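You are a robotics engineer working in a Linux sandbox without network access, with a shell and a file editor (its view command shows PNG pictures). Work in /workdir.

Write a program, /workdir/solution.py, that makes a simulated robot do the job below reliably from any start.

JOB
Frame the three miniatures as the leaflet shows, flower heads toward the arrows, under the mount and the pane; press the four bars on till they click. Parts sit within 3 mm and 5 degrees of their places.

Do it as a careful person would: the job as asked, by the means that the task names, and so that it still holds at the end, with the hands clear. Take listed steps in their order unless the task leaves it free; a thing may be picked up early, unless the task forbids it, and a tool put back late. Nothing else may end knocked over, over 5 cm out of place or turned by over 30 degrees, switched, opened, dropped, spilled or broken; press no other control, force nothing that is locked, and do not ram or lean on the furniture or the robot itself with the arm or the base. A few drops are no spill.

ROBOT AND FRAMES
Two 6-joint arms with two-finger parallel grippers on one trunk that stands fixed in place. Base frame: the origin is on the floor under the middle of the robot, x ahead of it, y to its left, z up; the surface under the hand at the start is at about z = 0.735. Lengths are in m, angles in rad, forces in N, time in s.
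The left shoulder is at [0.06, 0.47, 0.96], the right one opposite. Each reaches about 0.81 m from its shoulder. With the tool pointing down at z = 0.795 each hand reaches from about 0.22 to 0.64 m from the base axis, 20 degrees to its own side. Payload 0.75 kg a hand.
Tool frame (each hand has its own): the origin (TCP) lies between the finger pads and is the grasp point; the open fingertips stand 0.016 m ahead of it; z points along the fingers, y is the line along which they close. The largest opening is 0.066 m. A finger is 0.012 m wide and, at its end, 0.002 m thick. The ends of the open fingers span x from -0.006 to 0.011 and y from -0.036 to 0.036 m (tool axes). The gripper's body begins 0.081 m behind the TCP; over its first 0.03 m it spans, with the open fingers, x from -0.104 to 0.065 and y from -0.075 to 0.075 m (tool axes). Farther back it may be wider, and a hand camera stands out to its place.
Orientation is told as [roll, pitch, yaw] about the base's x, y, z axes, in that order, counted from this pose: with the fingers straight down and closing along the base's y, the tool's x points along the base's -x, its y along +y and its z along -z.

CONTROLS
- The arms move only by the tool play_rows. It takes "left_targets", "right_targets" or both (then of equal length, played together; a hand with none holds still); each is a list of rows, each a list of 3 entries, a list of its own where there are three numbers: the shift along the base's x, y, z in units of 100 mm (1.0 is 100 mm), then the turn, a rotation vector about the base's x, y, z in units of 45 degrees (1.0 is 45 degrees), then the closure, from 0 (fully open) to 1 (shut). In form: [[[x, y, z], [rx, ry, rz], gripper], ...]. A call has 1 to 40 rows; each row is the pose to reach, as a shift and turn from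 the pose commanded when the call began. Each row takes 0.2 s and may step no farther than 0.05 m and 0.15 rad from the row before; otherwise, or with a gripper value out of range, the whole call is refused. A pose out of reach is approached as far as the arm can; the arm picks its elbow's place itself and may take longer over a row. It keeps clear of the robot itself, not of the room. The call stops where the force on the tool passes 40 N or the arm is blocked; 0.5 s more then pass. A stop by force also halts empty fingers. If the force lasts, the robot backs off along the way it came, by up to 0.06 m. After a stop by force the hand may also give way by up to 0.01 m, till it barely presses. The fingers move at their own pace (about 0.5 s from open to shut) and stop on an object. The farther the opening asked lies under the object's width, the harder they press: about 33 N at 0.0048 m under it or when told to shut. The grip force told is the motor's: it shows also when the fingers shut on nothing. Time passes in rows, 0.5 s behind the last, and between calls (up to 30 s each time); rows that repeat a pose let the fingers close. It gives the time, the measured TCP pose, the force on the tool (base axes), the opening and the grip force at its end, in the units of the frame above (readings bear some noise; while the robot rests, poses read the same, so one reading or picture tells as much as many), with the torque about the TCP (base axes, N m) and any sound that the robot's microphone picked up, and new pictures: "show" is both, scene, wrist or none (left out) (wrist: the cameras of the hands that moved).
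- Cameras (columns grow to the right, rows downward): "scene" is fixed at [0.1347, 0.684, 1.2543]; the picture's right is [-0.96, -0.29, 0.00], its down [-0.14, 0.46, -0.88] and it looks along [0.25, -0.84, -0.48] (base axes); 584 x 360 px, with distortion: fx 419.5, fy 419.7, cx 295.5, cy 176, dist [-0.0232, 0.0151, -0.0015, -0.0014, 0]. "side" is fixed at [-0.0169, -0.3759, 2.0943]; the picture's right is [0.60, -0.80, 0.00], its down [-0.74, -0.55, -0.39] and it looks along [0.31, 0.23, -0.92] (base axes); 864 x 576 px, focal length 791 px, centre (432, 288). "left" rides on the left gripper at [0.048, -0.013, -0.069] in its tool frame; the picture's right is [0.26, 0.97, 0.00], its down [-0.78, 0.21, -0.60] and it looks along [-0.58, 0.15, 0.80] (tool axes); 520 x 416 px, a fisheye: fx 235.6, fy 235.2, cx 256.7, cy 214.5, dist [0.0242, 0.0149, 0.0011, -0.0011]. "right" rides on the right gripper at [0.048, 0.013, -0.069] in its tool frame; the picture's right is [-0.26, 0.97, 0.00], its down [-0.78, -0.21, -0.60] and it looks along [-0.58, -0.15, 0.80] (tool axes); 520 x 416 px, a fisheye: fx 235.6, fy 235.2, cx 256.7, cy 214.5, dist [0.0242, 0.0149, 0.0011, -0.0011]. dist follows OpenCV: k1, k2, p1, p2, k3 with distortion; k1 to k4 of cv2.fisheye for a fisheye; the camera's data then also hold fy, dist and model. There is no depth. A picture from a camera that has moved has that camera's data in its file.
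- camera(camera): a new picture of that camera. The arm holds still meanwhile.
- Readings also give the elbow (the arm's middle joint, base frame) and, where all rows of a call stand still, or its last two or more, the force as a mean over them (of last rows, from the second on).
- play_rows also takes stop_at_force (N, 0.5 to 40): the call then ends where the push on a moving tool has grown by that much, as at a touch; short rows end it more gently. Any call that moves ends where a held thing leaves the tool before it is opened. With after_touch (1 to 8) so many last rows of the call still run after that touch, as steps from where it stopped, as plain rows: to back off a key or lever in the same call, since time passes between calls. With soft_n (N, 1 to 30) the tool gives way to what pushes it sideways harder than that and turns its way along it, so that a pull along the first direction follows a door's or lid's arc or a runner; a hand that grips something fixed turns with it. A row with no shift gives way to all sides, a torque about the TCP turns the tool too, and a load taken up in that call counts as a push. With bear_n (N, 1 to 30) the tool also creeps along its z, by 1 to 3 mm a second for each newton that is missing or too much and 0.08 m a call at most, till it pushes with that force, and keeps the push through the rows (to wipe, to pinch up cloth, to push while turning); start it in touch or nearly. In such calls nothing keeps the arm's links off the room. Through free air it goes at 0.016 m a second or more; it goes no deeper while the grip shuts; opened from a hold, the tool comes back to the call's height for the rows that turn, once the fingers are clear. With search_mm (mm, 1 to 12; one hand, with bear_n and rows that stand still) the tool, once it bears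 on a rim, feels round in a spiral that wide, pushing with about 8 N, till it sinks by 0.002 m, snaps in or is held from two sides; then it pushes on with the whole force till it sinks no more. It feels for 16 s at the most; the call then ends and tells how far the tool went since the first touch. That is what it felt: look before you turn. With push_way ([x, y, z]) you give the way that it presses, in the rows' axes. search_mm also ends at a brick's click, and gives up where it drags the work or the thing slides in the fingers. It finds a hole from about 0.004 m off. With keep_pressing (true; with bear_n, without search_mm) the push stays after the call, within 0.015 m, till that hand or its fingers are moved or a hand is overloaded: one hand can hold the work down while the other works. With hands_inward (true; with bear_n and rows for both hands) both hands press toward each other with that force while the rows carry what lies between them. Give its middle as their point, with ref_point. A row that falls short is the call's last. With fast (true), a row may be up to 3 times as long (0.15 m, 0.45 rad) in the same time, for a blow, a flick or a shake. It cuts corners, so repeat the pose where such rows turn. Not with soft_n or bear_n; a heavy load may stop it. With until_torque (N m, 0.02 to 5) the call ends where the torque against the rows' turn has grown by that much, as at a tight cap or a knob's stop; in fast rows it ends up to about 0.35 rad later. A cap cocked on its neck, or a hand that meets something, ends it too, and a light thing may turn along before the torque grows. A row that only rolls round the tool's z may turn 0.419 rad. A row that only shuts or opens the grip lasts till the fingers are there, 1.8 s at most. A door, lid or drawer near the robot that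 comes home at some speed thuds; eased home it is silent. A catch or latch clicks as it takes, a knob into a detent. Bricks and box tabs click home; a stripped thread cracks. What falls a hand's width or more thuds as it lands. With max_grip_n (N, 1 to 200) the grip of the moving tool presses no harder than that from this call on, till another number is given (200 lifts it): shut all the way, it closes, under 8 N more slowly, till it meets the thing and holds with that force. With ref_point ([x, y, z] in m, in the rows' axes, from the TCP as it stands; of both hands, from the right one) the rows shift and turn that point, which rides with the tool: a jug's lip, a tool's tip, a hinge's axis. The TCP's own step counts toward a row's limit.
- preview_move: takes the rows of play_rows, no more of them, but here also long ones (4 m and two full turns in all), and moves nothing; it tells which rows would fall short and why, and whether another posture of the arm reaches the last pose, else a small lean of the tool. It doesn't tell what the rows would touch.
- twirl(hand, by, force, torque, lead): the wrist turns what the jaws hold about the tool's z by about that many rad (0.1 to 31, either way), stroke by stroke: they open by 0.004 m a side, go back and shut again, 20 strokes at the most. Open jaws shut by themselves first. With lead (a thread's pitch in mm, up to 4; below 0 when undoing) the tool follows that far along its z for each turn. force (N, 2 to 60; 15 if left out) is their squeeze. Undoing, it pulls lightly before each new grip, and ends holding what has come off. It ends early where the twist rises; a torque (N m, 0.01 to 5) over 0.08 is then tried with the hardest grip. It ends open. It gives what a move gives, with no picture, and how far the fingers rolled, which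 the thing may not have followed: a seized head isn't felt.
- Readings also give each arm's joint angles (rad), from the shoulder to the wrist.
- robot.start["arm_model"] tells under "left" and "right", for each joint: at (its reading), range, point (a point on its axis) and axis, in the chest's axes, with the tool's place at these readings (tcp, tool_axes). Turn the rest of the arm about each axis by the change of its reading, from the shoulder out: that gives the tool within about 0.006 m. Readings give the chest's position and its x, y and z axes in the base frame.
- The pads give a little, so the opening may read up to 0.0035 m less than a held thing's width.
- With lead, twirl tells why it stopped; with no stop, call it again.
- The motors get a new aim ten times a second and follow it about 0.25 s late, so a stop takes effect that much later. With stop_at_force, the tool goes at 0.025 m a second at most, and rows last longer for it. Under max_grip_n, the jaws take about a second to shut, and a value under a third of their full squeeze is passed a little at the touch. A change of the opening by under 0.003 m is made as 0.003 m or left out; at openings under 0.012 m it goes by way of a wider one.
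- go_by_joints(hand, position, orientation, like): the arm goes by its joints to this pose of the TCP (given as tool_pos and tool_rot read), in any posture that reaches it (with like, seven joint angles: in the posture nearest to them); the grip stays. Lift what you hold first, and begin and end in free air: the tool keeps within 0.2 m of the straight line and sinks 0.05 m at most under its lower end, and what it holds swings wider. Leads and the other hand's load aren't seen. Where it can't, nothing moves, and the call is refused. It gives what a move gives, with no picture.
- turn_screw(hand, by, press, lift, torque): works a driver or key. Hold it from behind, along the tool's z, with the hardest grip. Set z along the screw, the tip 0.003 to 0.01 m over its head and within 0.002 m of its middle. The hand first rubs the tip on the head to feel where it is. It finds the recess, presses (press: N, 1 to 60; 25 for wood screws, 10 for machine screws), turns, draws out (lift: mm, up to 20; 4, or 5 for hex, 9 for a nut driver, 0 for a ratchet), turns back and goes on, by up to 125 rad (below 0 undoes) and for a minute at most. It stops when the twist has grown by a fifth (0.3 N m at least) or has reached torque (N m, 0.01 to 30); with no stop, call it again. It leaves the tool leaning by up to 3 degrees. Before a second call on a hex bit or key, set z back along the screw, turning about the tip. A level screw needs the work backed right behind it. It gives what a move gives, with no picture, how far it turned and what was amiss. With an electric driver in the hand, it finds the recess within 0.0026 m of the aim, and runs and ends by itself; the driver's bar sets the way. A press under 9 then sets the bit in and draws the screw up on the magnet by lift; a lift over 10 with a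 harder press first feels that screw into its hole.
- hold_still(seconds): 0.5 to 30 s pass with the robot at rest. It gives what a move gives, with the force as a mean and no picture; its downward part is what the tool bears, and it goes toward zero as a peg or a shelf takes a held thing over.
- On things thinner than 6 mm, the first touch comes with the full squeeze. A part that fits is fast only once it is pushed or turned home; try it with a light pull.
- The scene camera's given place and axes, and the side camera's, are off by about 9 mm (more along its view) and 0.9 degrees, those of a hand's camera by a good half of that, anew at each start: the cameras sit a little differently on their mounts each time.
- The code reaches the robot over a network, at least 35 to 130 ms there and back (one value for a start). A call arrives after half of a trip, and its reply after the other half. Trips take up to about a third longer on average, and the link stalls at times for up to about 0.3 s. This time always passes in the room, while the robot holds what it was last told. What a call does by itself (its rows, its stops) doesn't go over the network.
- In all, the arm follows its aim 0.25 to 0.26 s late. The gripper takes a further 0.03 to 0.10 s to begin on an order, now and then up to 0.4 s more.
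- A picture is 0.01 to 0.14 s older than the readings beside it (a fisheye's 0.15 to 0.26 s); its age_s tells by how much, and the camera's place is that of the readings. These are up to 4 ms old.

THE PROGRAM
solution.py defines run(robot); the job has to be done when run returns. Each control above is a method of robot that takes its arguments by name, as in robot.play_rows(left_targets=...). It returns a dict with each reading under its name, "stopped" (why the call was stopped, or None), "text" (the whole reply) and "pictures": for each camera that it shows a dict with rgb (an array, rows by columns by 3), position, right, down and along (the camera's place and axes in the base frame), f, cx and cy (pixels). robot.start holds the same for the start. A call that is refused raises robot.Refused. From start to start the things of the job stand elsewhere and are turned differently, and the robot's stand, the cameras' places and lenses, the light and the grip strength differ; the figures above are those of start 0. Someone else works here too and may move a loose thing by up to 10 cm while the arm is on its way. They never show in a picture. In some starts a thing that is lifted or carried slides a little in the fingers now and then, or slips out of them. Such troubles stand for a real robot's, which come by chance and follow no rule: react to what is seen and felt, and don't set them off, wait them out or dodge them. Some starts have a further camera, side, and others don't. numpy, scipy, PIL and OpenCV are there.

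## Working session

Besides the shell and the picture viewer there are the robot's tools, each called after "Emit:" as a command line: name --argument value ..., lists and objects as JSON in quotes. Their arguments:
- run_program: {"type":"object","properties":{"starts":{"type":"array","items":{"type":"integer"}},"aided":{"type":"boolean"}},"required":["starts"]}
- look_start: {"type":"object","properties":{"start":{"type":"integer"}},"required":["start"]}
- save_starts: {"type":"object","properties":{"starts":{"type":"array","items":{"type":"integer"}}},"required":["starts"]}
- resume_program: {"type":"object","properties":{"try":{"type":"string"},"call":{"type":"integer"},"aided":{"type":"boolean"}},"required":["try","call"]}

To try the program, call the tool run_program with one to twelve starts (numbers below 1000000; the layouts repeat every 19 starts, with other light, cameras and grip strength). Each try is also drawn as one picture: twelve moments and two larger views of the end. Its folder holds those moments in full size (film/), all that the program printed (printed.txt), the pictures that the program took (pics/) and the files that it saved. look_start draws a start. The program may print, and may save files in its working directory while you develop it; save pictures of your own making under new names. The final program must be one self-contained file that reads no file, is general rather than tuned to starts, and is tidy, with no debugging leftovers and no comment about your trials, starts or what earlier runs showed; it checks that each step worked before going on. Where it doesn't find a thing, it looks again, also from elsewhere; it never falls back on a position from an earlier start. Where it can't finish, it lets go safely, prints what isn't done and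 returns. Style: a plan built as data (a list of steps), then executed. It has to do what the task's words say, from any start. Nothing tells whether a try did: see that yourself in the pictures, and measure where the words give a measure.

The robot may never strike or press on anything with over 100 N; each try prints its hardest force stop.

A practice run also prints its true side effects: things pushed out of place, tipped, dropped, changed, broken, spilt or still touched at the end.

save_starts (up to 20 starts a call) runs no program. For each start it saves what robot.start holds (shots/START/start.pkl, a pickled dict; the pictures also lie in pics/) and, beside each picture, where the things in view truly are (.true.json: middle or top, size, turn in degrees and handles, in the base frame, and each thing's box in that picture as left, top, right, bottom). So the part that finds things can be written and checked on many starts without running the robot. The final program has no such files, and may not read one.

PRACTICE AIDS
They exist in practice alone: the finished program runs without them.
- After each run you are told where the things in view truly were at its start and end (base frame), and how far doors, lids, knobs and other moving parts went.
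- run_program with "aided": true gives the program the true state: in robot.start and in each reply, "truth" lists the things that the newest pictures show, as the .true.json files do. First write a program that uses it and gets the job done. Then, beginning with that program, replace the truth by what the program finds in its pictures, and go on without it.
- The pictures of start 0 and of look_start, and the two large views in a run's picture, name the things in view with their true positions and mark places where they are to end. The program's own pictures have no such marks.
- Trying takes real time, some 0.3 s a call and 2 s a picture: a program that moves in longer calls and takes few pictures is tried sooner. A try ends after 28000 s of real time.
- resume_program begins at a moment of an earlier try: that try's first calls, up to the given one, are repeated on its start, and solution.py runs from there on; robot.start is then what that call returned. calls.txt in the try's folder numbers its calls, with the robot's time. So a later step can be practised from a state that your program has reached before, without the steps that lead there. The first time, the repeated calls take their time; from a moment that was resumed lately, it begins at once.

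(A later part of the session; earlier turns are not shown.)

```bash
cd /workdir; cat src/f_things.py
```

```text
# ---------------------------------------------------------------- the things of the job

LEANS = np.arange(-20, 36, 5) * DEG
HALF_TURN = flat(0, 0, 0, np.pi)


def opening_for(width):
    return min(width + 12 * MM, FULL_OPENING)


def leaning_grips(holds):
    """The tool's poses in a thing's frame, and how awkward each is.

    Each hold has an awkwardness, a yaw, an offset along the jaws and a height for the fingertips.
    """
    grips, costs = [], []
    for (cost, yaw, offset, tips), flip, lean in itertools.product(holds, (0, np.pi), LEANS):
        axes = leaning_down(yaw + flip, lean)
        place = carry(flat(0, 0, 0, yaw), [offset, 0, tips + 5 * MM * abs(np.sin(lean))])
        grips.append(pose(place - axes @ FINGERTIPS, axes))
        costs.append(cost + (lean / (20 * DEG if lean > 0 else 10 * DEG)) ** 2)
    return np.array(grips), np.array(costs)


class Leaflet(Thing):
    def hues(self, view, at):
        """For each window of the drawing from above, how much it shows of each flower's hue."""
        inks = [view.ink(at @ pose(window), 5 * MM)[1].mean(0) for window in DRAWN_WINDOWS]
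        return np.array(inks) @ np.array(list(FLOWER_HUES.values())).T

    def recognised(self, view, fit, sides):
        index, likeness = view.likenesses(self.shape, fit.pose, ())
        drawn = self.shape.outline @ DARK > 0
        found = (likeness[drawn[index]] > 0.7).sum() / drawn.sum()
        return fit.pose if fit.error < 0.36 and sides[2] > 0.5 and found > 0.7 else None


@dataclass(eq=False)
class Part(Thing):
    """A thing that goes into the frame.

    `seats` are its places there, `rims` the heights above them of what it has to slip past, and `proud` is how
    far above them it is let go. It is `seated` once it was seen there, and `fast` once it is in for good:
    from then on it counts as a piece of the frame, to which it adds the shape `inlaid`.
    """
    inlaid: Shape = None
    seats: tuple = ()
    rims: tuple = ()
    proud: float = 0.0
    fast: bool = False
    stands = ()
    rolls = (0,)

    def holds(self):
        """Where the jaws may close on it."""
        raise NotImplementedError

    def confirmed(self, view, fit):
        return self.framed or max(view.ends(self.shape, fit.pose, X_AXIS)[1]) < 1

    def misfit(self, target):
        """How far its lower corners lie from a target's: the most sideways, the least and the most in height."""
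        offsets = carry(inv(target) @ self.now(), self.shape.corners) - self.shape.corners
        return np.abs(offsets[:, :2]).max(), offsets[:, 2].min(), offsets[:, 2].max()

    def corners_held(self):
        return carry(self.pose, self.shape.corners)

    def rolled(self, grips, roll):
        """Grips turned about the part's length, with the lower fingertip about as high as before."""
        return pose(Z_AXIS * abs(np.sin(roll)) * (self.opening / 2 - 4 * MM), turn(X_AXIS * roll)) @ grips

    @property
    def width(self):
        return 2 * self.shape.size[1]

    @property
    def opening(self):
        return opening_for(self.width)


class Miniature(Part):
    stands = MINIATURE_STANDS

    def holds(self):
        deep = [((offset / 8) ** 2, yaw, offset * MM, 1.2 * MM) for yaw in (0, np.pi / 2) for offset in (-6, -3, 0, 3, 6)]
        return deep + [(20, yaw, 0, 3.5 * MM) for yaw in (0, np.pi / 2)]

    def recognised(self, view, fit, sides):
        points, ink = view.ink(fit.pose @ pose(self.shape.size * Z_AXIS), 18 * MM)
        heads = {colour: np.maximum(ink @ hue - 0.6 * norm(ink, axis=1), 0) for colour, hue in FLOWER_HUES.items()}
        colour = max(heads, key=lambda colour: heads[colour].sum())
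        if (sides > 0.6).sum() < 4 or not self.name.startswith(colour) or heads[colour].mean() < 0.006:
            return None
        u, v, _ = heads[colour] @ points
        return fit.pose @ flat(0, 0, 0, np.round(np.arctan2(-u, v) / (90 * DEG)) * 90 * DEG)

    def confirmed(self, view, fit):
        if not view.shows(view.project(carry(fit.pose, 0.8 * self.shape.hull))).all():
            return True
        at = self.recognised(view, fit, np.ones(5))
        return at is not None and np.allclose(at, fit.pose)


class Sheet(Part):
    stands = SHEET_STANDS

    @property
    def sought(self):
        return self.inlaid if self.inlaid and self.seated else self.shape

    def holds(self):
        """The fingertips reach below it: below the pane only so far that it is inside the rim when they meet the mount."""
        deep = [(abs(notch) / 40 + (offset / 8) ** 2, 0, (notch + offset) * MM, -(self.proud or 3 * MM))
                for notch in (-60, 0, 60) for offset in (-6, -3, 0, 3, 6)]
        return deep + [(12 + abs(notch) / 3, 0, notch * MM, 0) for notch in (-60, 0, 60)]


class Bar(Part):
    rolls = np.arange(-15, 16, 5) * DEG

    @property
    def sought(self):
        return self.inlaid if self.framed or isinstance(self.holder, Hand) else self.shape

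    def holds(self):
        farthest = 0.7 * self.shape.size[0] - 12 * MM
        return [((offset / (0.6 * self.shape.size[0])) ** 2, 0, offset, 3 * MM)
                for offset in np.linspace(-farthest, farthest, 7)]

    def recognised(self, view, fit, sides):
        flanked = sides[2:4].min() > 0.25 and sides[2:4].max() > 0.85 and sides[4] > 0.78
        return fit.pose if flanked and view.ends(self.sought, fit.pose, X_AXIS) == ([1, 1], [-1, -1]) else None

    def confirmed(self, view, fit):
        short_of, past = view.ends(self.shape, fit.pose, X_AXIS)
        return self.framed or min(short_of) >= 0 >= max(past)


@dataclass(eq=False)
class Upset(Part):
    """A part as it lies when it has fallen over.

    `tips` are the turns that take it past its balance, and `grasps` the holds from which they can be made.
    """
    original: Part = None
    tips: tuple = ()
    grasps: tuple = ()

    def holds(self):
        return self.grasps


class BlankMiniature(Upset):
    def recognised(self, view, fit, sides):
        side = np.linspace(-17 * MM, 17 * MM, 21)
        logs = view.surface(fit.pose, side, side, self.shape.size[2:])[1]
        return fit.pose if (sides > 0.6).sum() >= 4 and logs.std(0).max() < 0.04 and np.ptp(logs.mean(0)) < 0.3 else None


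class FallenBar(Upset):
    """A bar on its back, with the sockets up, or on its side, with the gilt strip toward +v."""
    rolls = Bar.rolls

    def marks(self, view, at, v, z):
        """What the middle line of a face shows: gilt, wood with both sockets, bare wood or none of these."""
        length = self.shape.size[0]
        points, logs = view.surface(at, np.arange(4 * MM - length, length - 4 * MM, MM), [v], [z])
        light, socket = logs.mean(1), 85 * MM if length > 0.1 else 15 * MM
        depth = np.median(light) - max(light[abs(points[:, 0] - u) < 5 * MM].min() for u in (-socket, socket))
        redder, yellower = np.median(-np.diff(logs), 0)
        return None if redder < 0.08 else "gilt" if yellower > 1.2 * redder else "sockets" if depth > 0.12 else "wood"

    def recognised(self, view, fit, sides):
        _, half, height = self.shape.size
        facing = np.sign(inv(fit.pose)[1, 3])
        top, wall = self.marks(view, fit.pose, 0, height), self.marks(view, fit.pose, facing * half, height / 2)
        marked = top == ("sockets" if 2 * half > height else "wood")
        goes_on = self.shape.size[0] < 0.1 and max(view.ends(self.shape, fit.pose, X_AXIS)[1]) > 0
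        if not marked or goes_on or sides[4] < 0.55 or not view.shows(view.project(carry(fit.pose, self.shape.hull))).all():
            return None
        return fit.pose if (wall == "gilt") == (facing > 0) else fit.pose @ HALF_TURN

    def confirmed(self, view, fit):
        return True


def upsets_of(part):
    """The ways in which a miniature or a bar may lie after a fall."""
    def upset(kind, shape, tips, grasps, **more):
        return kind(f"fallen {part.name}", shape, part.rest, part.slack, original=part, tips=tips, grasps=grasps, **more)

    def either_way(degrees, *axes):
        return [way * degrees * DEG * axis for way in (-1, 1) for axis in axes]

    if isinstance(part, Miniature):
        grasps = [(0, yaw, offset, 1.2 * MM) for yaw in (0, np.pi / 2) for offset in (-12 * MM, 12 * MM)]
        return [upset(BlankMiniature, part.shape, either_way(108, X_AXIS, Y_AXIS), grasps, turns=part.turns, sure=0.7)]
    length = part.shape.size[0]
    fallen = partial(upset, FallenBar, sketch=fallen_bar_sketch(length / MM), whole=0.4, sure=0.5, enough=0.4)
    tips = either_way(84, X_AXIS) if length > 0.1 else either_way(118, Y_AXIS)
    return [fallen(fallen_bar_shape(length / MM, 10.2, 13.2), tips, [(0, 0, u * length, 3 * MM) for u in (-0.5, 0.5)]),
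            fallen(fallen_bar_shape(length / MM, 6.6, 20.4), [48 * DEG * X_AXIS],
                   [(abs(u), 0, u * length, 13 * MM) for u in (-0.3, 0, 0.3)])]


class Kit:
    """Everything that lies on the table."""

    def __init__(self):
        def lying(height):
            return flat(0, 0, TABLE + height * MM)

        def either_way(*seats):
            return tuple(seat @ flip for seat in seats for flip in (np.eye(4), HALF_TURN))

        self.table = Thing("table", table_shape(), lying(0))
        self.trunk = Thing("trunk", TRUNK, np.eye(4))
        self.frame = Thing("frame", frame_shape(), lying(0), turns=(-150, -30), whole=0.7, sure=0.85, enough=0.65)
        self.leaflet = Leaflet("leaflet", leaflet_shape(), lying(1) @ pose(axes=turn(X_AXIS * 75.5 * DEG)), (1, 1, 0.2),
                               (-105, -75), whole=0.6, sure=0.7)
        self.boards = [Thing(f"{which} board", board_shape(), lying(0), whole=0.7, sure=0.8) for which in ("one", "other")]
        self.miniatures = [Miniature(f"{colour} miniature", miniature_shape(), lying(7), (7, 3, 3), (-135, -45),
                                     sure=0.75, inlaid=miniature_shape(True), rims=(5.6 * MM,))
                           for colour in FLOWER_HUES]
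        self.mount = Sheet("mount", mount_shape(), lying(9), (7, 3, 2), sure=0.75, enough=0.5,
                           inlaid=mount_shape(True), seats=either_way(flat(0, 0, 19.8 * MM)), rims=(5.2 * MM,))
        self.pane = Sheet("pane", pane_shape(), lying(9), (7, 3, 2), sure=0.5, enough=0.5, least=1.0,
                          seats=either_way(flat(0, 0, 21.8 * MM)), rims=(3.2 * MM,), proud=2 * MM)
        long_seats = either_way(*(flat(0, v * MM, 25 * MM) for v in (37, -37)))
        short_seats = either_way(*(flat(u * MM, 0, 25 * MM, np.pi / 2) for u in (102, -102)))
        self.long_bars = [Bar(f"{which} long bar", bar_shape(112.4), lying(3), (4, 8, 2), enough=0.45, seats=long_seats,
                              inlaid=bar_shape(112.4, True), rims=(6 * MM,), proud=1.5 * MM)
                          for which in ("first", "second")]
        self.short_bars = [Bar(f"{which} short bar", bar_shape(26), lying(3), (4, 8, 8), whole=0.9, enough=0.45,
                               seats=short_seats, inlaid=bar_shape(26, True), rims=(12.6 * MM, 6 * MM), proud=1.5 * MM)
                           for which in ("first", "second")]
        self.walls = [Thing("wall", fallen_bar_shape(half, 8, 25), pose=flat(u * MM, v * MM, 0, yaw), holder=self.frame)
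                      for half, u, v, yaw in ((113, 0, 39, 0), (113, 0, -39, 0), (48, 104, 0, np.pi / 2), (48, -104, 0, np.pi / 2))]
        self.pictures_spot = None
        self.bars = self.long_bars + self.short_bars
        self.parts = [self.mount, *self.miniatures, *self.bars, self.pane]
        for part in self.miniatures + self.bars:
            part.upsets = upsets_of(part)
        self.upsets = [upset for part in self.parts for upset in part.upsets]

    def loose_parts(self):
        return [part for part in self.parts if not part.seated]
```

```bash
cd /workdir; cat src/e_scene.py src/g_move.py
```

```text
# ---------------------------------------------------------------- what is known about the scene

TABLE = 0.735
TRUNK = trunk_shape()


@dataclass(eq=False)
class Thing:
    """A thing and its pose: in the base frame, or in the frame of the hand or thing that holds it.

    `rest` is its pose when it lies over the base's origin, `slack` how far its height and tilts may differ
    from that, and `turns` the yaws to look for, with a `sketch` in place of its shape if it has one. To be known
    in a picture, the share `whole` of its edges has to be in sight, and the share `sure` of these has to be
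    found. To be followed, `enough` have to be.
    """
    name: str
    shape: Shape
    rest: np.ndarray = None
    slack: tuple = (0.3, 0.1, 0.1)
    turns: tuple = (-180, 0)
    whole: float = 0.8
    sure: float = 0.6
    enough: float = 0.55
    least: float = 3.0
    sketch: Shape = None
    pose: np.ndarray = None
    holder: object = None
    slot: slice = None
    lost_at: np.ndarray = None
    losses: int = 0
    seated: bool = False
    upsets = ()

    def now(self):
        return self.holder.now() @ self.pose if self.holder else self.pose

    def error_rates(self):
        return np.eye(6)

    @property
    def framed(self):
        return isinstance(self.holder, Thing) and not self.holder.shape.plain

    @property
    def sought(self):
        """The shape that is looked for in pictures."""
        return self.shape

    def back_in_place(self):
        """Whether it lies where it was missed."""
        return self.lost_at is not None and norm(gap(self.lost_at, self.now())[:3]) < 8 * MM

    def lying(self, shift_mm, yaw_deg):
        """The covariance of the pose of the thing, lying about a place and a yaw."""
        height, roll, pitch = self.slack
        return spread([shift_mm, shift_mm, height], [roll, pitch, yaw_deg], inv(pose(axes=self.rest[:3, :3])))

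    def recognised(self, view, fit, sides):
        """The thing's pose in the camera if it is what its shape was fitted to, otherwise None."""
        past = [view.ends(self.shape, fit.pose, axis)[1] for axis in (X_AXIS, Y_AXIS)]
        alike = (sides[:4] > 0.55).sum() >= 3 if self.shape.plain or self.shape.glassy else sides[4] > 0.72
        return fit.pose if alike and np.max(past) < 1 else None

    def confirmed(self, view, fit):
        """Whether the fit to a close picture bears out that the thing lies where it is thought to."""
        return fit.crosswise > 0.5


class Scene:
    """A Kalman filter over the things' poses and over the errors of the arms' readings."""

    def __init__(self):
        self.doubt = np.zeros((0, 0))
        self.things, self.hands = [], []
        self.spanned = np.zeros((0, 3))

    def enrol(self, doubt):
        self.doubt = block_diag(self.doubt, doubt)
        return slice(len(self.doubt) - len(doubt), len(self.doubt))

    def put(self, thing, at, doubt, holder=None):
        """Sets a thing's pose anew, whatever was known of it before."""
        if thing not in self.things:
            self.things.append(thing)
        thing.pose, thing.holder, thing.slot = at, holder, thing.slot or self.enrol(doubt)
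        self.doubt[thing.slot] = self.doubt[:, thing.slot] = 0
        self.loosen(thing, doubt)

    def forget(self, thing):
        self.things = self.besides(thing)

    def loosen(self, thing, doubt):
        self.doubt[thing.slot, thing.slot] += doubt

    def sight(self, hand, thing):
        """A thing's pose in a hand's camera, and the rates of that pose with the filter's values."""
        rates = np.zeros((6, len(self.doubt)))
        at = thing.now()
        for body, sign in ((thing, 1), (hand, -1)):
            while body:
                rates[:, body.slot] += sign * adjoint(inv(at) @ body.now()) @ body.error_rates()
                body = body.holder
        return inv(hand.camera()) @ at, rates

    def knows(self, *things):
        return all(thing in self.things and (not isinstance(thing.holder, Thing) or self.knows(thing.holder))
                   for thing in things)

    def located(self, *things):
        """Whether it is known where the things are, be it upright or fallen over."""
        return all(any(map(self.knows, (thing, *thing.upsets))) for thing in things)

    def inside(self, points):
        """How far points lie inside the area that the things span, which is all that is known of the table."""
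        return np.minimum(points - self.spanned.min(0), self.spanned.max(0) - points)[..., :2].min(-1)

    def besides(self, *things):
        return [other for other in self.things if other not in things]

    def hiders(self, hand, thing):
        into = inv(hand.camera())
        return [(other.shape, into @ other.now()) for other in self.besides(thing)
                if not other.shape.glassy and other.shape.plain <= thing.shape.glassy]

    def match(self, hand, view, thing, extra=0, start=None):
        """Fits a thing to a picture. Gives the fit, and a function that takes it into the filter."""
        expected, rates = self.sight(hand, thing)
        doubt = rates @ self.doubt @ rates.T + spread(0.15, 0.1) + extra
        fit = view.fit(thing.sought, expected, doubt, self.hiders(hand, thing), thing.least, start)

        def accept():
            self.loosen(thing, extra)
            gain = self.doubt @ rates.T @ inv(doubt)
            self.doubt -= gain @ (doubt - inv(inv(doubt) + fit.information)) @ gain.T
            self.doubt = (self.doubt + self.doubt.T) / 2
            self.correct(gain @ six_of(inv(expected) @ fit.pose))
        return fit, accept

    def correct(self, change):
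        for thing in self.things:
            thing.pose = thing.pose @ motion(change[thing.slot])
        for hand in self.hands:
            hand.errors += change[hand.slot]
            self.doubt[hand.slot, hand.slot][:6, :6] += np.eye(6) * (0.04 * norm(change[hand.slot][:6])) ** 2

    def track(self, hand, view, thing, leeway=None):
        """Takes a picture of a thing into the filter, with some leeway if that fits better. Gives the fit, if any.

        The pictures of a held thing are all alike, so they count only where they show a change: for a short
        thing at both of its ends, since one of them alone is easily mistaken.
        """
        fit, accept = self.match(hand, view, thing)
        if leeway is not None:
            wide, accept_wide = self.match(hand, view, thing, leeway)
            if wide.merit > 1.13 * fit.merit + 1:
                fit, accept = wide, accept_wide
        if fit.found < 10 or fit.share < thing.enough:
            return None
        if thing.holder is not hand:
            accept()
        elif fit.offset(self.sight(hand, thing)[0]) > 0.35 and (fit.crosswise > 0.7 or thing.shape.size[0] > 0.05):
            doubt = self.doubt[thing.slot, thing.slot].copy()
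            accept()
            self.put(thing, thing.pose, doubt, hand)
        return fit

    def discover(self, hand, view, thing, low, high, masked, askew=False, frame=None):
        """Searches a picture for a thing on a part of the table, or on the frame. Tells whether it was found.

        A thing that lies askew may be higher than usual, and lean on something.
        """
        lean = spread([0, 0, 8], [*np.minimum(15, 0.8 / thing.shape.size[1::-1]), 0]) * askew
        camera, free, fits, thing.holder = hand.camera(), copy.copy(view), [], frame
        rest, into = (flat(0, 0, TABLE + 23 * MM), inv(frame.now())) if frame else (thing.rest, np.eye(4))
        for other in masked:
            if thing not in (other, other.holder) and len(other.shape.points) and other.shape.plain <= thing.shape.plain:
                hull = carry(inv(camera) @ other.now(), other.shape.hull)
                free.clear = free.clear & ~view.lens.covered(hull, 4 * other.shape.plain)
        yaws = np.arange(*np.array(thing.turns) * DEG, min(8 * DEG, 4.5 * MM / thing.shape.size[0]))
        for at in free.scan(thing.sketch or thing.sought, camera, rest, yaws, low, high):
            self.put(thing, into @ at, thing.lying(6, 4) + lean, frame)
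            fit = self.match(hand, view, thing)[0]
            whole = free.shows(view.project(carry(fit.pose, thing.sought.points))).mean()
            if whole > thing.whole and fit.share > thing.sure:
                fits.append((fit, view.sides(thing.sought, fit.pose, self.hiders(hand, thing))))
        for fit, sides in sorted(fits, key=lambda pair: -pair[0].merit):
            at = thing.recognised(view, fit, sides)
            if at is not None:
                seen = camera @ at
                self.put(thing, into @ flat(*seen[:2, 3], 0, yaw_of(seen)) @ rest, thing.lying(100, 30) + lean, frame)
                self.match(hand, view, thing, start=at)[1]()
                return True
        self.forget(thing)
        return False


class Hand:
    """An arm with its camera, and where its tool truly is.

    The errors of its readings are six joint offsets, a shift of the shoulder, and a small rest
    at the tool that changes as the arm moves.
    """
    REST = spread(0.6, 0.25)
    holder = None

    def __init__(self, robot, scene, side):
        self.robot, self.scene, self.side = robot, scene, side
        self.arm = Arm(robot, side)
        self.chain = self.arm.chain
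        self.lens = Lens(robot.start["pictures"][side], self.arm.read)
        self.calibrated = self.lens.calibrate(robot.start["pictures"][side]["rgb"], self.arm.opening)
        self.errors = np.zeros(15)
        self.slot = scene.enrol(block_diag(np.diag((np.r_[20, 8, 8, 30, 35, 55, 3, 3, 3] * 1e-3) ** 2), self.REST))
        self.last_look, self.camera_gap, self.shunned = self.arm.read, np.zeros(3), []
        scene.hands.append(self)

    def now(self):
        tool = self.chain.forward(self.arm.angles + self.errors[:6])[0]
        return pose(self.errors[6:9]) @ tool @ motion(self.errors[9:])

    def camera(self):
        return self.now() @ self.lens.mount

    def error_rates(self):
        tool, rates = self.chain.forward(self.arm.angles + self.errors[:6])
        return np.hstack([np.kron(np.eye(2), tool[:3, :3].T) @ np.hstack([rates, np.eye(6, 3)]), np.eye(6)])

    def angles_for(self, goal, near=None):
        near = self.arm.angles if near is None else near
        goal = pose(-self.errors[6:9]) @ goal @ inv(motion(self.errors[9:]))
        return self.chain.inverse(goal, near + self.errors[:6]) - self.errors[:6]

    def can_take(self, goal, opening):
        """Whether the tool can stand at this pose, with the joints clear of their stops and the hand of the trunk."""
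        angles = self.angles_for(goal, self.chain.posture(goal))
        tool = pose(self.errors[6:9]) @ self.chain.forward(angles + self.errors[:6])[0]
        gripper = carry(self.chain.forward(angles)[0], np.vstack(gripper_points(opening)))
        return (norm(gap(tool, goal)[:3]) < 5 * MM and self.chain.room(angles) > 0.02 and angles[4] > 0.25
                and TRUNK.distance(gripper).min() > 6 * MM)

    def load(self):
        return next((thing for thing in self.scene.things if thing.holder is self), None)

    def bulk(self):
        """Points on the gripper and on what it holds, in the tool's frame."""
        load = self.load()
        return np.vstack([*gripper_points(FULL_OPENING), *([carry(load.pose, load.shape.hull)] if load else [])])

    def picture(self):
        """Takes a picture: anew, and with new readings, if the arm seems to have crept since it was last read."""
        for _ in range(3):
            reply, last_gap = self.robot.camera(camera=self.side), self.camera_gap
            picture = reply["pictures"][self.side]
            self.arm.snaps += "snap" in reply["text"]
            self.camera_gap = gap(self.arm.read @ self.lens.nominal, camera_pose(picture))[:3]
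            if norm(self.camera_gap - last_gap) < 0.5 * MM:
                break
            self.arm.take(self.robot.hold_still(seconds=0.5))
        return self.view_of(picture)

    def view_of(self, picture):
        step = gap(self.last_look, self.arm.read)
        kept = np.exp(-0.01 - norm(step[:3]) / 0.3 - norm(step[3:]) / 1.5)
        self.errors[9:] *= kept
        fade(self.scene.doubt, slice(self.slot.stop - 6, self.slot.stop), kept, self.REST)
        self.last_look = self.arm.read
        self.calibrated = self.calibrated or self.lens.calibrate(picture["rgb"], self.arm.opening)
        return View(self.lens, picture["rgb"], self.arm.opening)
# ---------------------------------------------------------------- paths

CRUISE = TABLE + 0.07
LONGEST_REACH = 0.587
BULGES = (0, -0.04, 0.04, -0.09, 0.09, -0.15)


def distances(points, things, farthest=0.03):
    """How far each point lies from the nearest of the things, up to a limit."""
    least = np.full(points.shape[:-1], farthest)
    for thing in things:
        local = carry(inv(thing.now()), points)
        near = ((local > thing.shape.hull[0] - farthest) & (local < thing.shape.hull[-1] + farthest)).all(-1)
        least[near] = np.minimum(least[near], thing.shape.distance(local[near]))
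    return least


def joint_path(hand, tools, angles):
    path = [angles]
    for tool in tools:
        path.append(hand.angles_for(tool, path[-1]))
    return path[1:]


def line(start, goal, step=0.02):
    way = gap(start, goal)
    count = max(2, int(max(norm(way[:3]) / step, norm(way[3:]) / 0.12)) + 1)
    return [moved(start, way * k / count) for k in range(1, count + 1)]


def arc(chain, start, goal, bulge, long_way):
    """Poses along an arc round the shoulder that bulges along x, with the hand spinning the short or the long way."""
    ends = []
    for tool in (start, goal):
        wrist = chain.wrist(tool) - chain.shoulder
        ends.append(np.array([np.hypot(*wrist[:2]), np.arctan2(wrist[1], wrist[0]), wrist[2], heading(tool)]))
    leans = [turn(-Z_AXIS * heading(tool)) @ tool[:3, :3] for tool in (start, goal)]
    lean = turn_of(leans[1] @ leans[0].T)
    way = ends[1] - ends[0]
    way[3] = wrapped(way[3]) - long_way * np.copysign(2 * np.pi, wrapped(way[3]))
    length = norm(way[:3] * [1, 0.6, 1]) + 3 * abs(bulge)
    count = int(max(length / 0.04, np.hypot(way[3], norm(lean)) / 0.13)) + 2
    tools = []
    for share in np.arange(1, count + 1) / count:
        radius, bearing, height, yaw = ends[0] + share * way
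        axes = turn(Z_AXIS * yaw) @ turn(lean * share) @ leans[0]
        ahead = radius * np.cos(bearing) + bulge * np.sin(np.pi * share) ** 0.6
        wrist = chain.shoulder + [ahead, radius * np.sin(bearing), height]
        tools.append(pose(wrist + chain.hand_length * axes[:, 2], axes))
    return np.array(tools)


def swing(hand, start, goal):
    """Poses along the way on which all joints turn evenly."""
    chain = hand.chain
    first, last = chain.inverse(start, hand.arm.angles), chain.inverse(goal, chain.posture(goal))
    return np.array([chain.forward(angles)[0] for angles in np.linspace(first, last, int(norm(last - first) / 0.08) + 3)[1:]])


def flight(hand, goal):
    """The joint path up, over and down to a pose that keeps clear of the things, and a load over the table.

    None if there is none.
    """
    start, bulk, obstacles = hand.now(), hand.bulk(), hand.scene.besides(hand.load())
    over = [raised(tool, max(0, CRUISE - carry(tool, bulk)[:, 2].min())) for tool in (start, goal)]
    rise = line(start, over[0]) if over[0][2, 3] > start[2, 3] + 2 * MM else []
    fall = line(over[1], goal) if over[1][2, 3] > goal[2, 3] + 2 * MM else []
    arcs = [(0, arc(hand.chain, *over, *way)) for way in itertools.product(BULGES, (False, True))]
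    options = []
    for cost, tools in (*arcs, (100, swing(hand, *over))):
        room = distances(carry_all(tools, bulk), obstacles).min(1)
        if hand.load():
            cost += (np.maximum(0.04 - hand.scene.inside((tools @ hand.load().pose)[:, :3, 3]), 0) ** 2).sum() / 0.025 ** 2
        reach = norm(hand.chain.wrist(tools) - hand.chain.shoulder, axis=1)
        if room.min() > min(0.004, room[0] - MM, room[-1] - MM) and reach.max() < LONGEST_REACH + 0.012:
            options.append((cost + len(tools) + (np.maximum(0.025 - room, 0) ** 2).sum() / 0.005 ** 2, tools))
    for _, tools in sorted(options, key=lambda option: option[0]):
        path = joint_path(hand, [*rise, *tools, *fall], hand.arm.angles)
        if all(hand.chain.room(angles) > 0 for angles in path[len(rise):]):
            return path
    return None
```

```bash
cd /workdir; cat src/i_skills.py; cat w/u2.py
```

```text
# ---------------------------------------------------------------- skills

TIP_POINTS = FINGERTIPS + np.array([(20, 0, 0), (-10, 17, 0), (-10, -17, 0)]) * MM


class Worker:
    """Looks, moves, picks, lays and presses."""

    def __init__(self, robot):
        self.scene, self.kit = Scene(), Kit()
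        self.hands = [Hand(robot, self.scene, side) for side in ("left", "right")]
        self.clicks_counted = 0
        for fixed in (self.kit.table, self.kit.trunk):
            self.scene.put(fixed, fixed.rest, spread(0.01, 0.01))

    def clicks(self):
        return sum(hand.arm.snaps for hand in self.hands)

    def look(self, hand, *loose):
        """Takes a picture and follows the things in it, of which some may have moved. Gives it and their fits."""
        view, fits, load = hand.picture(), {}, hand.load()
        for thing in sorted(self.scene.things, key=lambda thing: (thing is not load, -len(thing.shape.boxes))):
            if len(thing.shape.points) and self.scene.knows(thing) and norm(gap(thing.now(), hand.now())[:3]) < 0.4:
                leeway = thing.lying(5, 3) if thing in loose else None
                if thing is load:
                    leeway = spread([4, 0.2, 4], [1, 8, 1], inv(load.pose) @ pose(FINGERTIPS))
                fits[thing] = self.scene.track(hand, view, thing, leeway)
        return view, {thing: fit for thing, fit in fits.items() if fit}

    def lose(self, thing, reason):
        thing.lost_at, thing.seated = thing.now(), False
        thing.losses += 1
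        self.scene.forget(thing)
        raise Trouble(f"the {thing.name} {reason}")

    def confirm(self, hand, thing):
        """Looks whether a thing is still in its place. One that was missed and then found there again is believed."""
        view, fits = self.look(hand, thing)
        invisible = not len(thing.shape.points) or (thing.shape.glassy and thing.framed)
        if not (thing.back_in_place() or invisible or (thing in fits and thing.confirmed(view, fits[thing]))):
            self.lose(thing, "is not where it was")

    def go(self, hand, path, free=True):
        arrived, part = hand.arm.follow(path, free), hand.load()
        reason = hand.arm.reply["stopped"] or "it could not reach its goal"
        if part and not arrived:
            self.jaws(hand, 0)
        if part and hand.arm.opening < part.width - 6 * MM:
            self.lose(part, f"slipped out of the {hand.side} hand")
        if not arrived:
            hand.shunned.append(hand.chain.forward(path[-1] + hand.errors[:6])[0])
            raise Trouble(f"the {hand.side} hand stopped: {reason}")

    def steer(self, hand, goal, free=True):
        self.go(hand, joint_path(hand, line(hand.now(), goal), hand.arm.angles), free)

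    def fly(self, hand, goal):
        path = flight(hand, goal)
        if path is None:
            hand.shunned.append(goal)
            raise Trouble(f"the {hand.side} hand has no clear way to its goal")
        self.go(hand, path)

    def park(self, hand):
        goal = pose((0.3, np.copysign(0.52, hand.chain.shoulder[1]), 0.92), leaning_down(0))
        if norm(gap(hand.now(), goal)[:3]) > 0.05:
            self.fly(hand, goal)

    def travel(self, hand, goal, opening=None):
        """Takes the other hand out of the way and this one to a pose, setting empty jaws on the way."""
        self.park(next(other for other in self.hands if other is not hand))
        if opening is not None and not hand.load():
            hand.arm.closure = 1 - opening / FULL_OPENING
        self.fly(hand, goal)

    def jaws(self, hand, opening):
        hand.arm.closure = 1 - opening / FULL_OPENING
        hand.arm.play([hand.arm.aim])

    def nudge(self, hand, goal, points, free=True):
        """A small move by the joints that promise the least error at some points that ride with the tool.

        A joint that slides comes to rest a little off, the more so after a very short slide.
        """
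        tool, rates = hand.now(), hand.error_rates()[:, :6]
        weights = np.array([1, 1, 0.5])
        rows = np.vstack([weights[:, None] * (tool[:3, :3] @ (rates[:3] + np.cross(rates[3:].T, point).T))
                          for point in points] + [0.08 * tool[:3, :3] @ rates[3:]])
        wanted = np.r_[((carry(goal, points) - carry(tool, points)) * weights).ravel(), 0.08 * gap(tool, goal)[3:]]
        options = []
        for chosen in itertools.product((0, 1), repeat=6):
            if any(chosen):
                step = np.linalg.lstsq(rows * chosen, wanted, rcond=1e-6)[0] * chosen
                slip = np.interp(np.abs(step), [0.001, 0.005], [0.0025, 0.0012]) * chosen
                options.append((norm(wanted - rows @ step) ** 2 + norm(rows * slip) ** 2, step))
        self.go(hand, [hand.arm.angles + min(options, key=lambda option: option[0])[1]], free)

    def settle(self, hand, goal, points, sideways, upward, free=True):
        """Nudges the tool until some points that ride with it are near their goal. Tells whether they were at once."""
        for count in range(8):
            off = np.abs(carry(goal, points) - carry(hand.now(), points))
            if off[:, :2].max() < sideways and off[:, 2].max() < upward:
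                break
            self.nudge(hand, goal, points, free)
        return count == 0

    def grasp(self, hand, thing, grip, width):
        """Comes down round a thing, looking on the way, and shuts the jaws where it has this width."""
        planned, opening = thing.now(), opening_for(width)
        top = thing.shape.size[2] - carry(grip, FINGERTIPS)[2] + 5 * MM * abs(grip[2, 0])
        points = carry(inv(grip), thing.shape.corners.clip(-0.05, 0.05))

        def over(height):
            return raised(thing.now() @ grip, height)

        self.travel(hand, over(0.075), opening)
        for height in (top + 0.02, top + 0.005):
            self.confirm(hand, thing)
            change = gap(planned, thing.now())
            if norm(change[:3]) > 0.015 or norm(change[3:]) > 8 * DEG:
                raise Trouble(f"the {thing.name} lies otherwise than it seemed from afar")
            self.steer(hand, over(height))
        for height, sideways, upward in np.array([(top / MM + 3.5, 1.1, 1.5), (0, 2, 0.7), (0, 2, 1)]) * MM:
            self.settle(hand, over(height), points, sideways, upward, free=height > 0)
            if thing not in self.look(hand)[1]:
                self.steer(hand, raised(hand.now(), 0.03))
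                self.lose(thing, "moved as the fingers came down")
        self.jaws(hand, 0)
        if abs(hand.arm.opening - width + 1.5 * MM) > 3.5 * MM + 10 * MM * abs(grip[2, 1]):
            self.jaws(hand, opening)
            hand.shunned.append(hand.now())
            self.lose(thing, "was not caught by the jaws")

    def pick(self, hand, part, grip):
        roll = abs(grip[2, 1]) / DEG
        self.grasp(hand, part, grip, part.width)
        held = inv(hand.now()) @ part.now()
        held[1, 3] -= carry(held, part.shape.size * Z_AXIS / 2)[1]
        doubt = spread([0.8, 0.3, 0.8 + roll / 10], [0.8 + roll / 2, 1, 1], inv(held) @ pose(FINGERTIPS))
        self.scene.put(part, held, doubt, hand)
        self.look(hand)
        self.steer(hand, raised(hand.now(), 0.03))
        self.look(hand)

    def lay(self, part, leg):
        """Carries a held part over its place and lowers it, anew each time it lands on a rim. Tells whether it got down."""
        hand, framed = leg.hand, leg.support is self.kit.frame
        rims, proud, play = (part.rims, part.proud, 0.5 * MM) if framed else ((0,), MM, 2.5 * MM)
        self.travel(hand, leg.over(part, rims[0] + 0.04))
        self.confirm(hand, leg.support)
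        leg.check_grip(part)
        self.steer(hand, leg.over(part, rims[0] + 0.014))
        self.confirm(hand, leg.support)
        for along in np.array([0, 0, 0, 0, 0.6, -0.6, 0, 1, -1]) * MM:
            aim = replace(leg, place=leg.place @ pose(along * X_AXIS))
            rim = next((rim for rim in rims if part.misfit(aim.target())[2] > rim - 2 * MM), rims[-1])
            for _ in range(3):
                leg.check_grip(part)
                self.settle(hand, aim.over(part, rim + 0.0025), part.corners_held(), play, 1.3 * MM)
                self.look(hand)
                if part.misfit(aim.target())[0] < 1.4 * play:
                    break
            if self.lower(part, aim, rims[-1], proud, play):
                return True
        return False

    def lower(self, part, leg, rim, proud, play):
        """Lowers a part in short steps. Tells whether it is down, or at least too deep inside the rim to be lifted."""
        stalls = 0
        for _ in range(12):
            before = part.misfit(leg.target())[1]
            self.nudge(leg.hand, leg.over(part, max(before - 3 * MM, proud - MM)), part.corners_held(), free=False)
            self.scene.loosen(self.kit.frame, spread([0.2, 0.2, 0], [0, 0, 0.1]))
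            self.look(leg.hand, leg.support)
            aside, lowest, highest = part.misfit(leg.target())
            inside = (lowest + highest) / 2 < rim - 1.8 * MM and rim > proud + 2 * MM
            if highest < proud + 1.3 * MM if inside else (highest < proud + 2.5 * MM and aside < 1.5 * play):
                return True
            stalls += lowest > before - 0.7 * MM
            if leg.slid(part) or stalls >= (6 if inside else 2):
                break
        return inside

    def release(self, part, leg):
        """Opens the jaws, rises and looks how the part lies."""
        hand = leg.hand
        self.jaws(hand, min(part.opening, part.width + 8 * MM))
        at = inv(leg.target()) @ part.now()
        self.scene.put(part, leg.place @ flat(*at[:2, 3], 0, yaw_of(at)), spread([0.7, 0.7, 1.5], [1.5, 1, 1]), leg.support)
        part.seated, part.lost_at = part.framed, None
        self.steer(hand, raised(hand.now(), 0.035))
        self.confirm(hand, part)
        aside, _, highest = part.misfit(leg.target())
        part.seated = part.framed and (part.shape.glassy or (aside < 2.2 * MM and highest < part.proud + 3.3 * MM))

    def put_down(self, part):
        for places in (resting_places, free_places):
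            leg = route(self.scene, part, places(self.scene, self.kit, part))[1]
            if leg:
                self.lay(part, leg)
                return self.release(part, leg)
        raise Trouble(f"there is no place to put the {part.name} down")

    def turn_over(self, upset):
        """Takes up a part that has fallen over, tips it past its balance on a free place and lets it down there."""
        others = self.scene.besides(upset)
        if upset.holder not in self.hands:
            grips, awkward = leaning_grips(upset.holds())
            awkward += [(tipped(upset, grip)[1] / (6 * MM)) ** 2 for grip in grips]
            grips = np.vstack([upset.rolled(grips, roll) for roll in upset.rolls])
            awkward = np.concatenate([awkward + (roll / (4 * DEG)) ** 2 for roll in upset.rolls])
            hand, column = easiest(self.hands, [upset.now() @ grips], upset.opening, others, awkward)
            self.pick(hand, upset, grips[column])
        hand = upset.holder
        goal = tipping_pose(self.scene, self.kit, upset)
        self.travel(hand, raised(goal, 0.01))
        self.settle(hand, goal, TIP_POINTS, 4 * MM, 1.2 * MM, free=False)
        self.jaws(hand, upset.opening)
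        self.scene.forget(upset)
        upset.original.lost_at = upset.now()
        self.steer(hand, raised(pose(-0.03 * goal[:3, 2] * (1, 1, 0)) @ goal, 5 * MM))

    def let_go(self, hand):
        """Lowers what the hand holds onto whatever is beneath it, and opens the jaws."""
        part, drops = hand.load(), np.arange(0, 0.4, 2 * MM)
        points = carry_all(np.array([raised(hand.now(), -drop) for drop in drops]),
                           np.vstack([hand.bulk(), carry(part.pose, part.shape.points)]))
        drop = drops[(distances(points, self.scene.besides(part)).min(1) < 2 * MM).argmax()]
        hand.arm.follow(joint_path(hand, line(hand.now(), raised(hand.now(), -drop)), hand.arm.angles), free=False)
        self.jaws(hand, part.opening)
        self.scene.put(part, part.now(), part.lying(5, 3))

    def touch(self, hand, axes, thing, point):
        """Sets the shut fingertips down lightly on a point of the frame or of a thing in it. Gives their height."""
        def over(height):
            return raised(touching(carry(thing.now(), point), axes), height)

        self.travel(hand, over(0.04), TOUCH_OPENING)
        self.confirm(hand, self.kit.frame)
        self.steer(hand, over(0.014))
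        self.look(hand)
        self.settle(hand, over(0.006), TIP_POINTS, 1.2 * MM, 1.5 * MM)
        for height in (0.002, -0.002, -0.004):
            self.nudge(hand, over(height), TIP_POINTS, free=False)
        return carry(hand.now(), FINGERTIPS)[2] - self.kit.frame.now()[2, 3]

    def rub(self, hand, shifts):
        """Moves the fingertips along a level track while they bear on what they touch, leading them where they lag."""
        start = hand.now()
        for shift in shifts:
            goal, lead = pose(shift) @ start, -3 * MM * Z_AXIS
            for _ in range(3):
                self.steer(hand, pose(lead) @ goal, free=False)
                lag = gap(hand.now(), goal)[:3] * (1, 1, 0)
                if norm(lag) < MM:
                    break
                lead = lead + lag.clip(-3 * MM, 3 * MM)

    def rub_about(self, hand, size):
        """Rubs to and fro across and along the frame, so that a part that lies on a rim drops in."""
        track = np.array([(0, 1, 0), (0, -1, 0), (0, 0, 0), (1, 0, 0), (-1, 0, 0), (0, 0, 0)])
        self.rub(hand, size * track @ self.kit.frame.now()[:3, :3].T)

    def bear_down(self, hand):
        """Pushes straight down, harder and harder, until there is a click. Tells whether there was one."""
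        arm, snaps, start, aim = hand.arm, hand.arm.snaps, hand.now(), hand.arm.aim
        for _ in range(13):
            drift = carry(hand.now(), FINGERTIPS) - carry(start, FINGERTIPS)
            aim = pose((-0.7 * drift[0], -0.7 * drift[1], -3 * MM)) @ aim
            if arm.snaps > snaps or norm(drift) > 6 * MM or not arm.play([aim]):
                break
        return arm.snaps > snaps

    def lift_off(self, hand):
        self.steer(hand, raised(hand.now(), 0.035))
        self.scene.loosen(self.kit.frame, spread([1.5, 1.5, 0], [0, 0, 0.8]))
        self.confirm(hand, self.kit.frame)
from u0 import *
class Stub:
    holder=None
    def __init__(s,sc,d): s.d=d; s.errors=np.zeros(15); s.slot=sc.enrol(np.eye(15)*1e-10); sc.hands.append(s)
    def now(s): return s.d['tool']
    def camera(s): return s.d['camera']
    def error_rates(s): return np.zeros((6,15))
def rebuild(d):
    F=Framer.__new__(Framer); F.scene,F.kit=Scene(),Kit(); T=allthings(F.kit); h=Stub(F.scene,d); F.hands=[h]
    for n,(p,_) in d['things'].items():
        if n in T: F.scene.put(T[n],p,spread(.3,.2))
    for n,p in d['seated'].items():
        T[n].pose,T[n].holder,T[n].seated,T[n].fast=p,F.kit.frame,True,True
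        if T[n].inlaid: F.kit.frame.shape=F.kit.frame.shape.topped(T[n].inlaid,p)
    return F,h,T
if __name__=='__main__':
  for run in sys.argv[1:]:
    for n,name,tr,ok in pickle.load(open(f'/workdir/runs/{run}/recs.pkl','rb')):
        d=look(run,n); F,h,T=rebuild(d); p=T[name]; F.scene.forget(p); p.lost_at=np.eye(4); t0=time.time()
        tool=d['tool']; spot=(tool[:3,3]+tool[:3,2]*(TABLE-tool[2,3])/tool[2,2])[:2]
        for t in tr:
            if t['tilt']>45 and t['foot_top_z'][0]>.7 and t is not min([q for q in tr if name.split()[-2:][0] in q['name'] and 'board' not in q['name']] or [None],key=lambda q:q and norm(np.array(q['centre'][:2])-spot)-.05*(q['tilt']>45)*(name[:6]=='first ')):
                k=F.kit; o=Miniature('x',k.miniatures[0].shape) if 'mini' in t['name'] else Bar('x',(k.long_bars if 'long' in t['name'] else k.short_bars)[0].shape)
                k.parts.append(o); F.scene.put(o,flat(*t['centre'][:2],t['centre'][2]-.005,t['yaw']*DEG+('short' in t['name'])*np.pi/2),spread(1,1))
        g=F.search(h,d['view'],p,spot); key=name.split()[-2:][0]; c=[t for t in tr if key in t['name'] and 'board' not in t['name']]
        s='%s %d %s was %s:'%(run[-7:],n,name[:12],ok)
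        if g:
            ctr=carry(g.now(),g.shape.hull.mean(0)); t=min(c,key=lambda t:norm(ctr-t['centre']))
            s+=' %s w%.0f off %s yaw %.0f/%.0f tilt %.0f/%d'%(type(g).__name__,g.width*1e3,((ctr-t['centre'])*1e3).round(),yaw_of(g.now())/DEG,t['yaw'],np.arccos(g.now()[2,2])/DEG,t['tilt'])
        else: s+=' - '+str([(t['tilt'],t['foot_top_z'][0]) for t in c])
        print(s,'%.0fs'%(time.time()-t0),flush=True)
```

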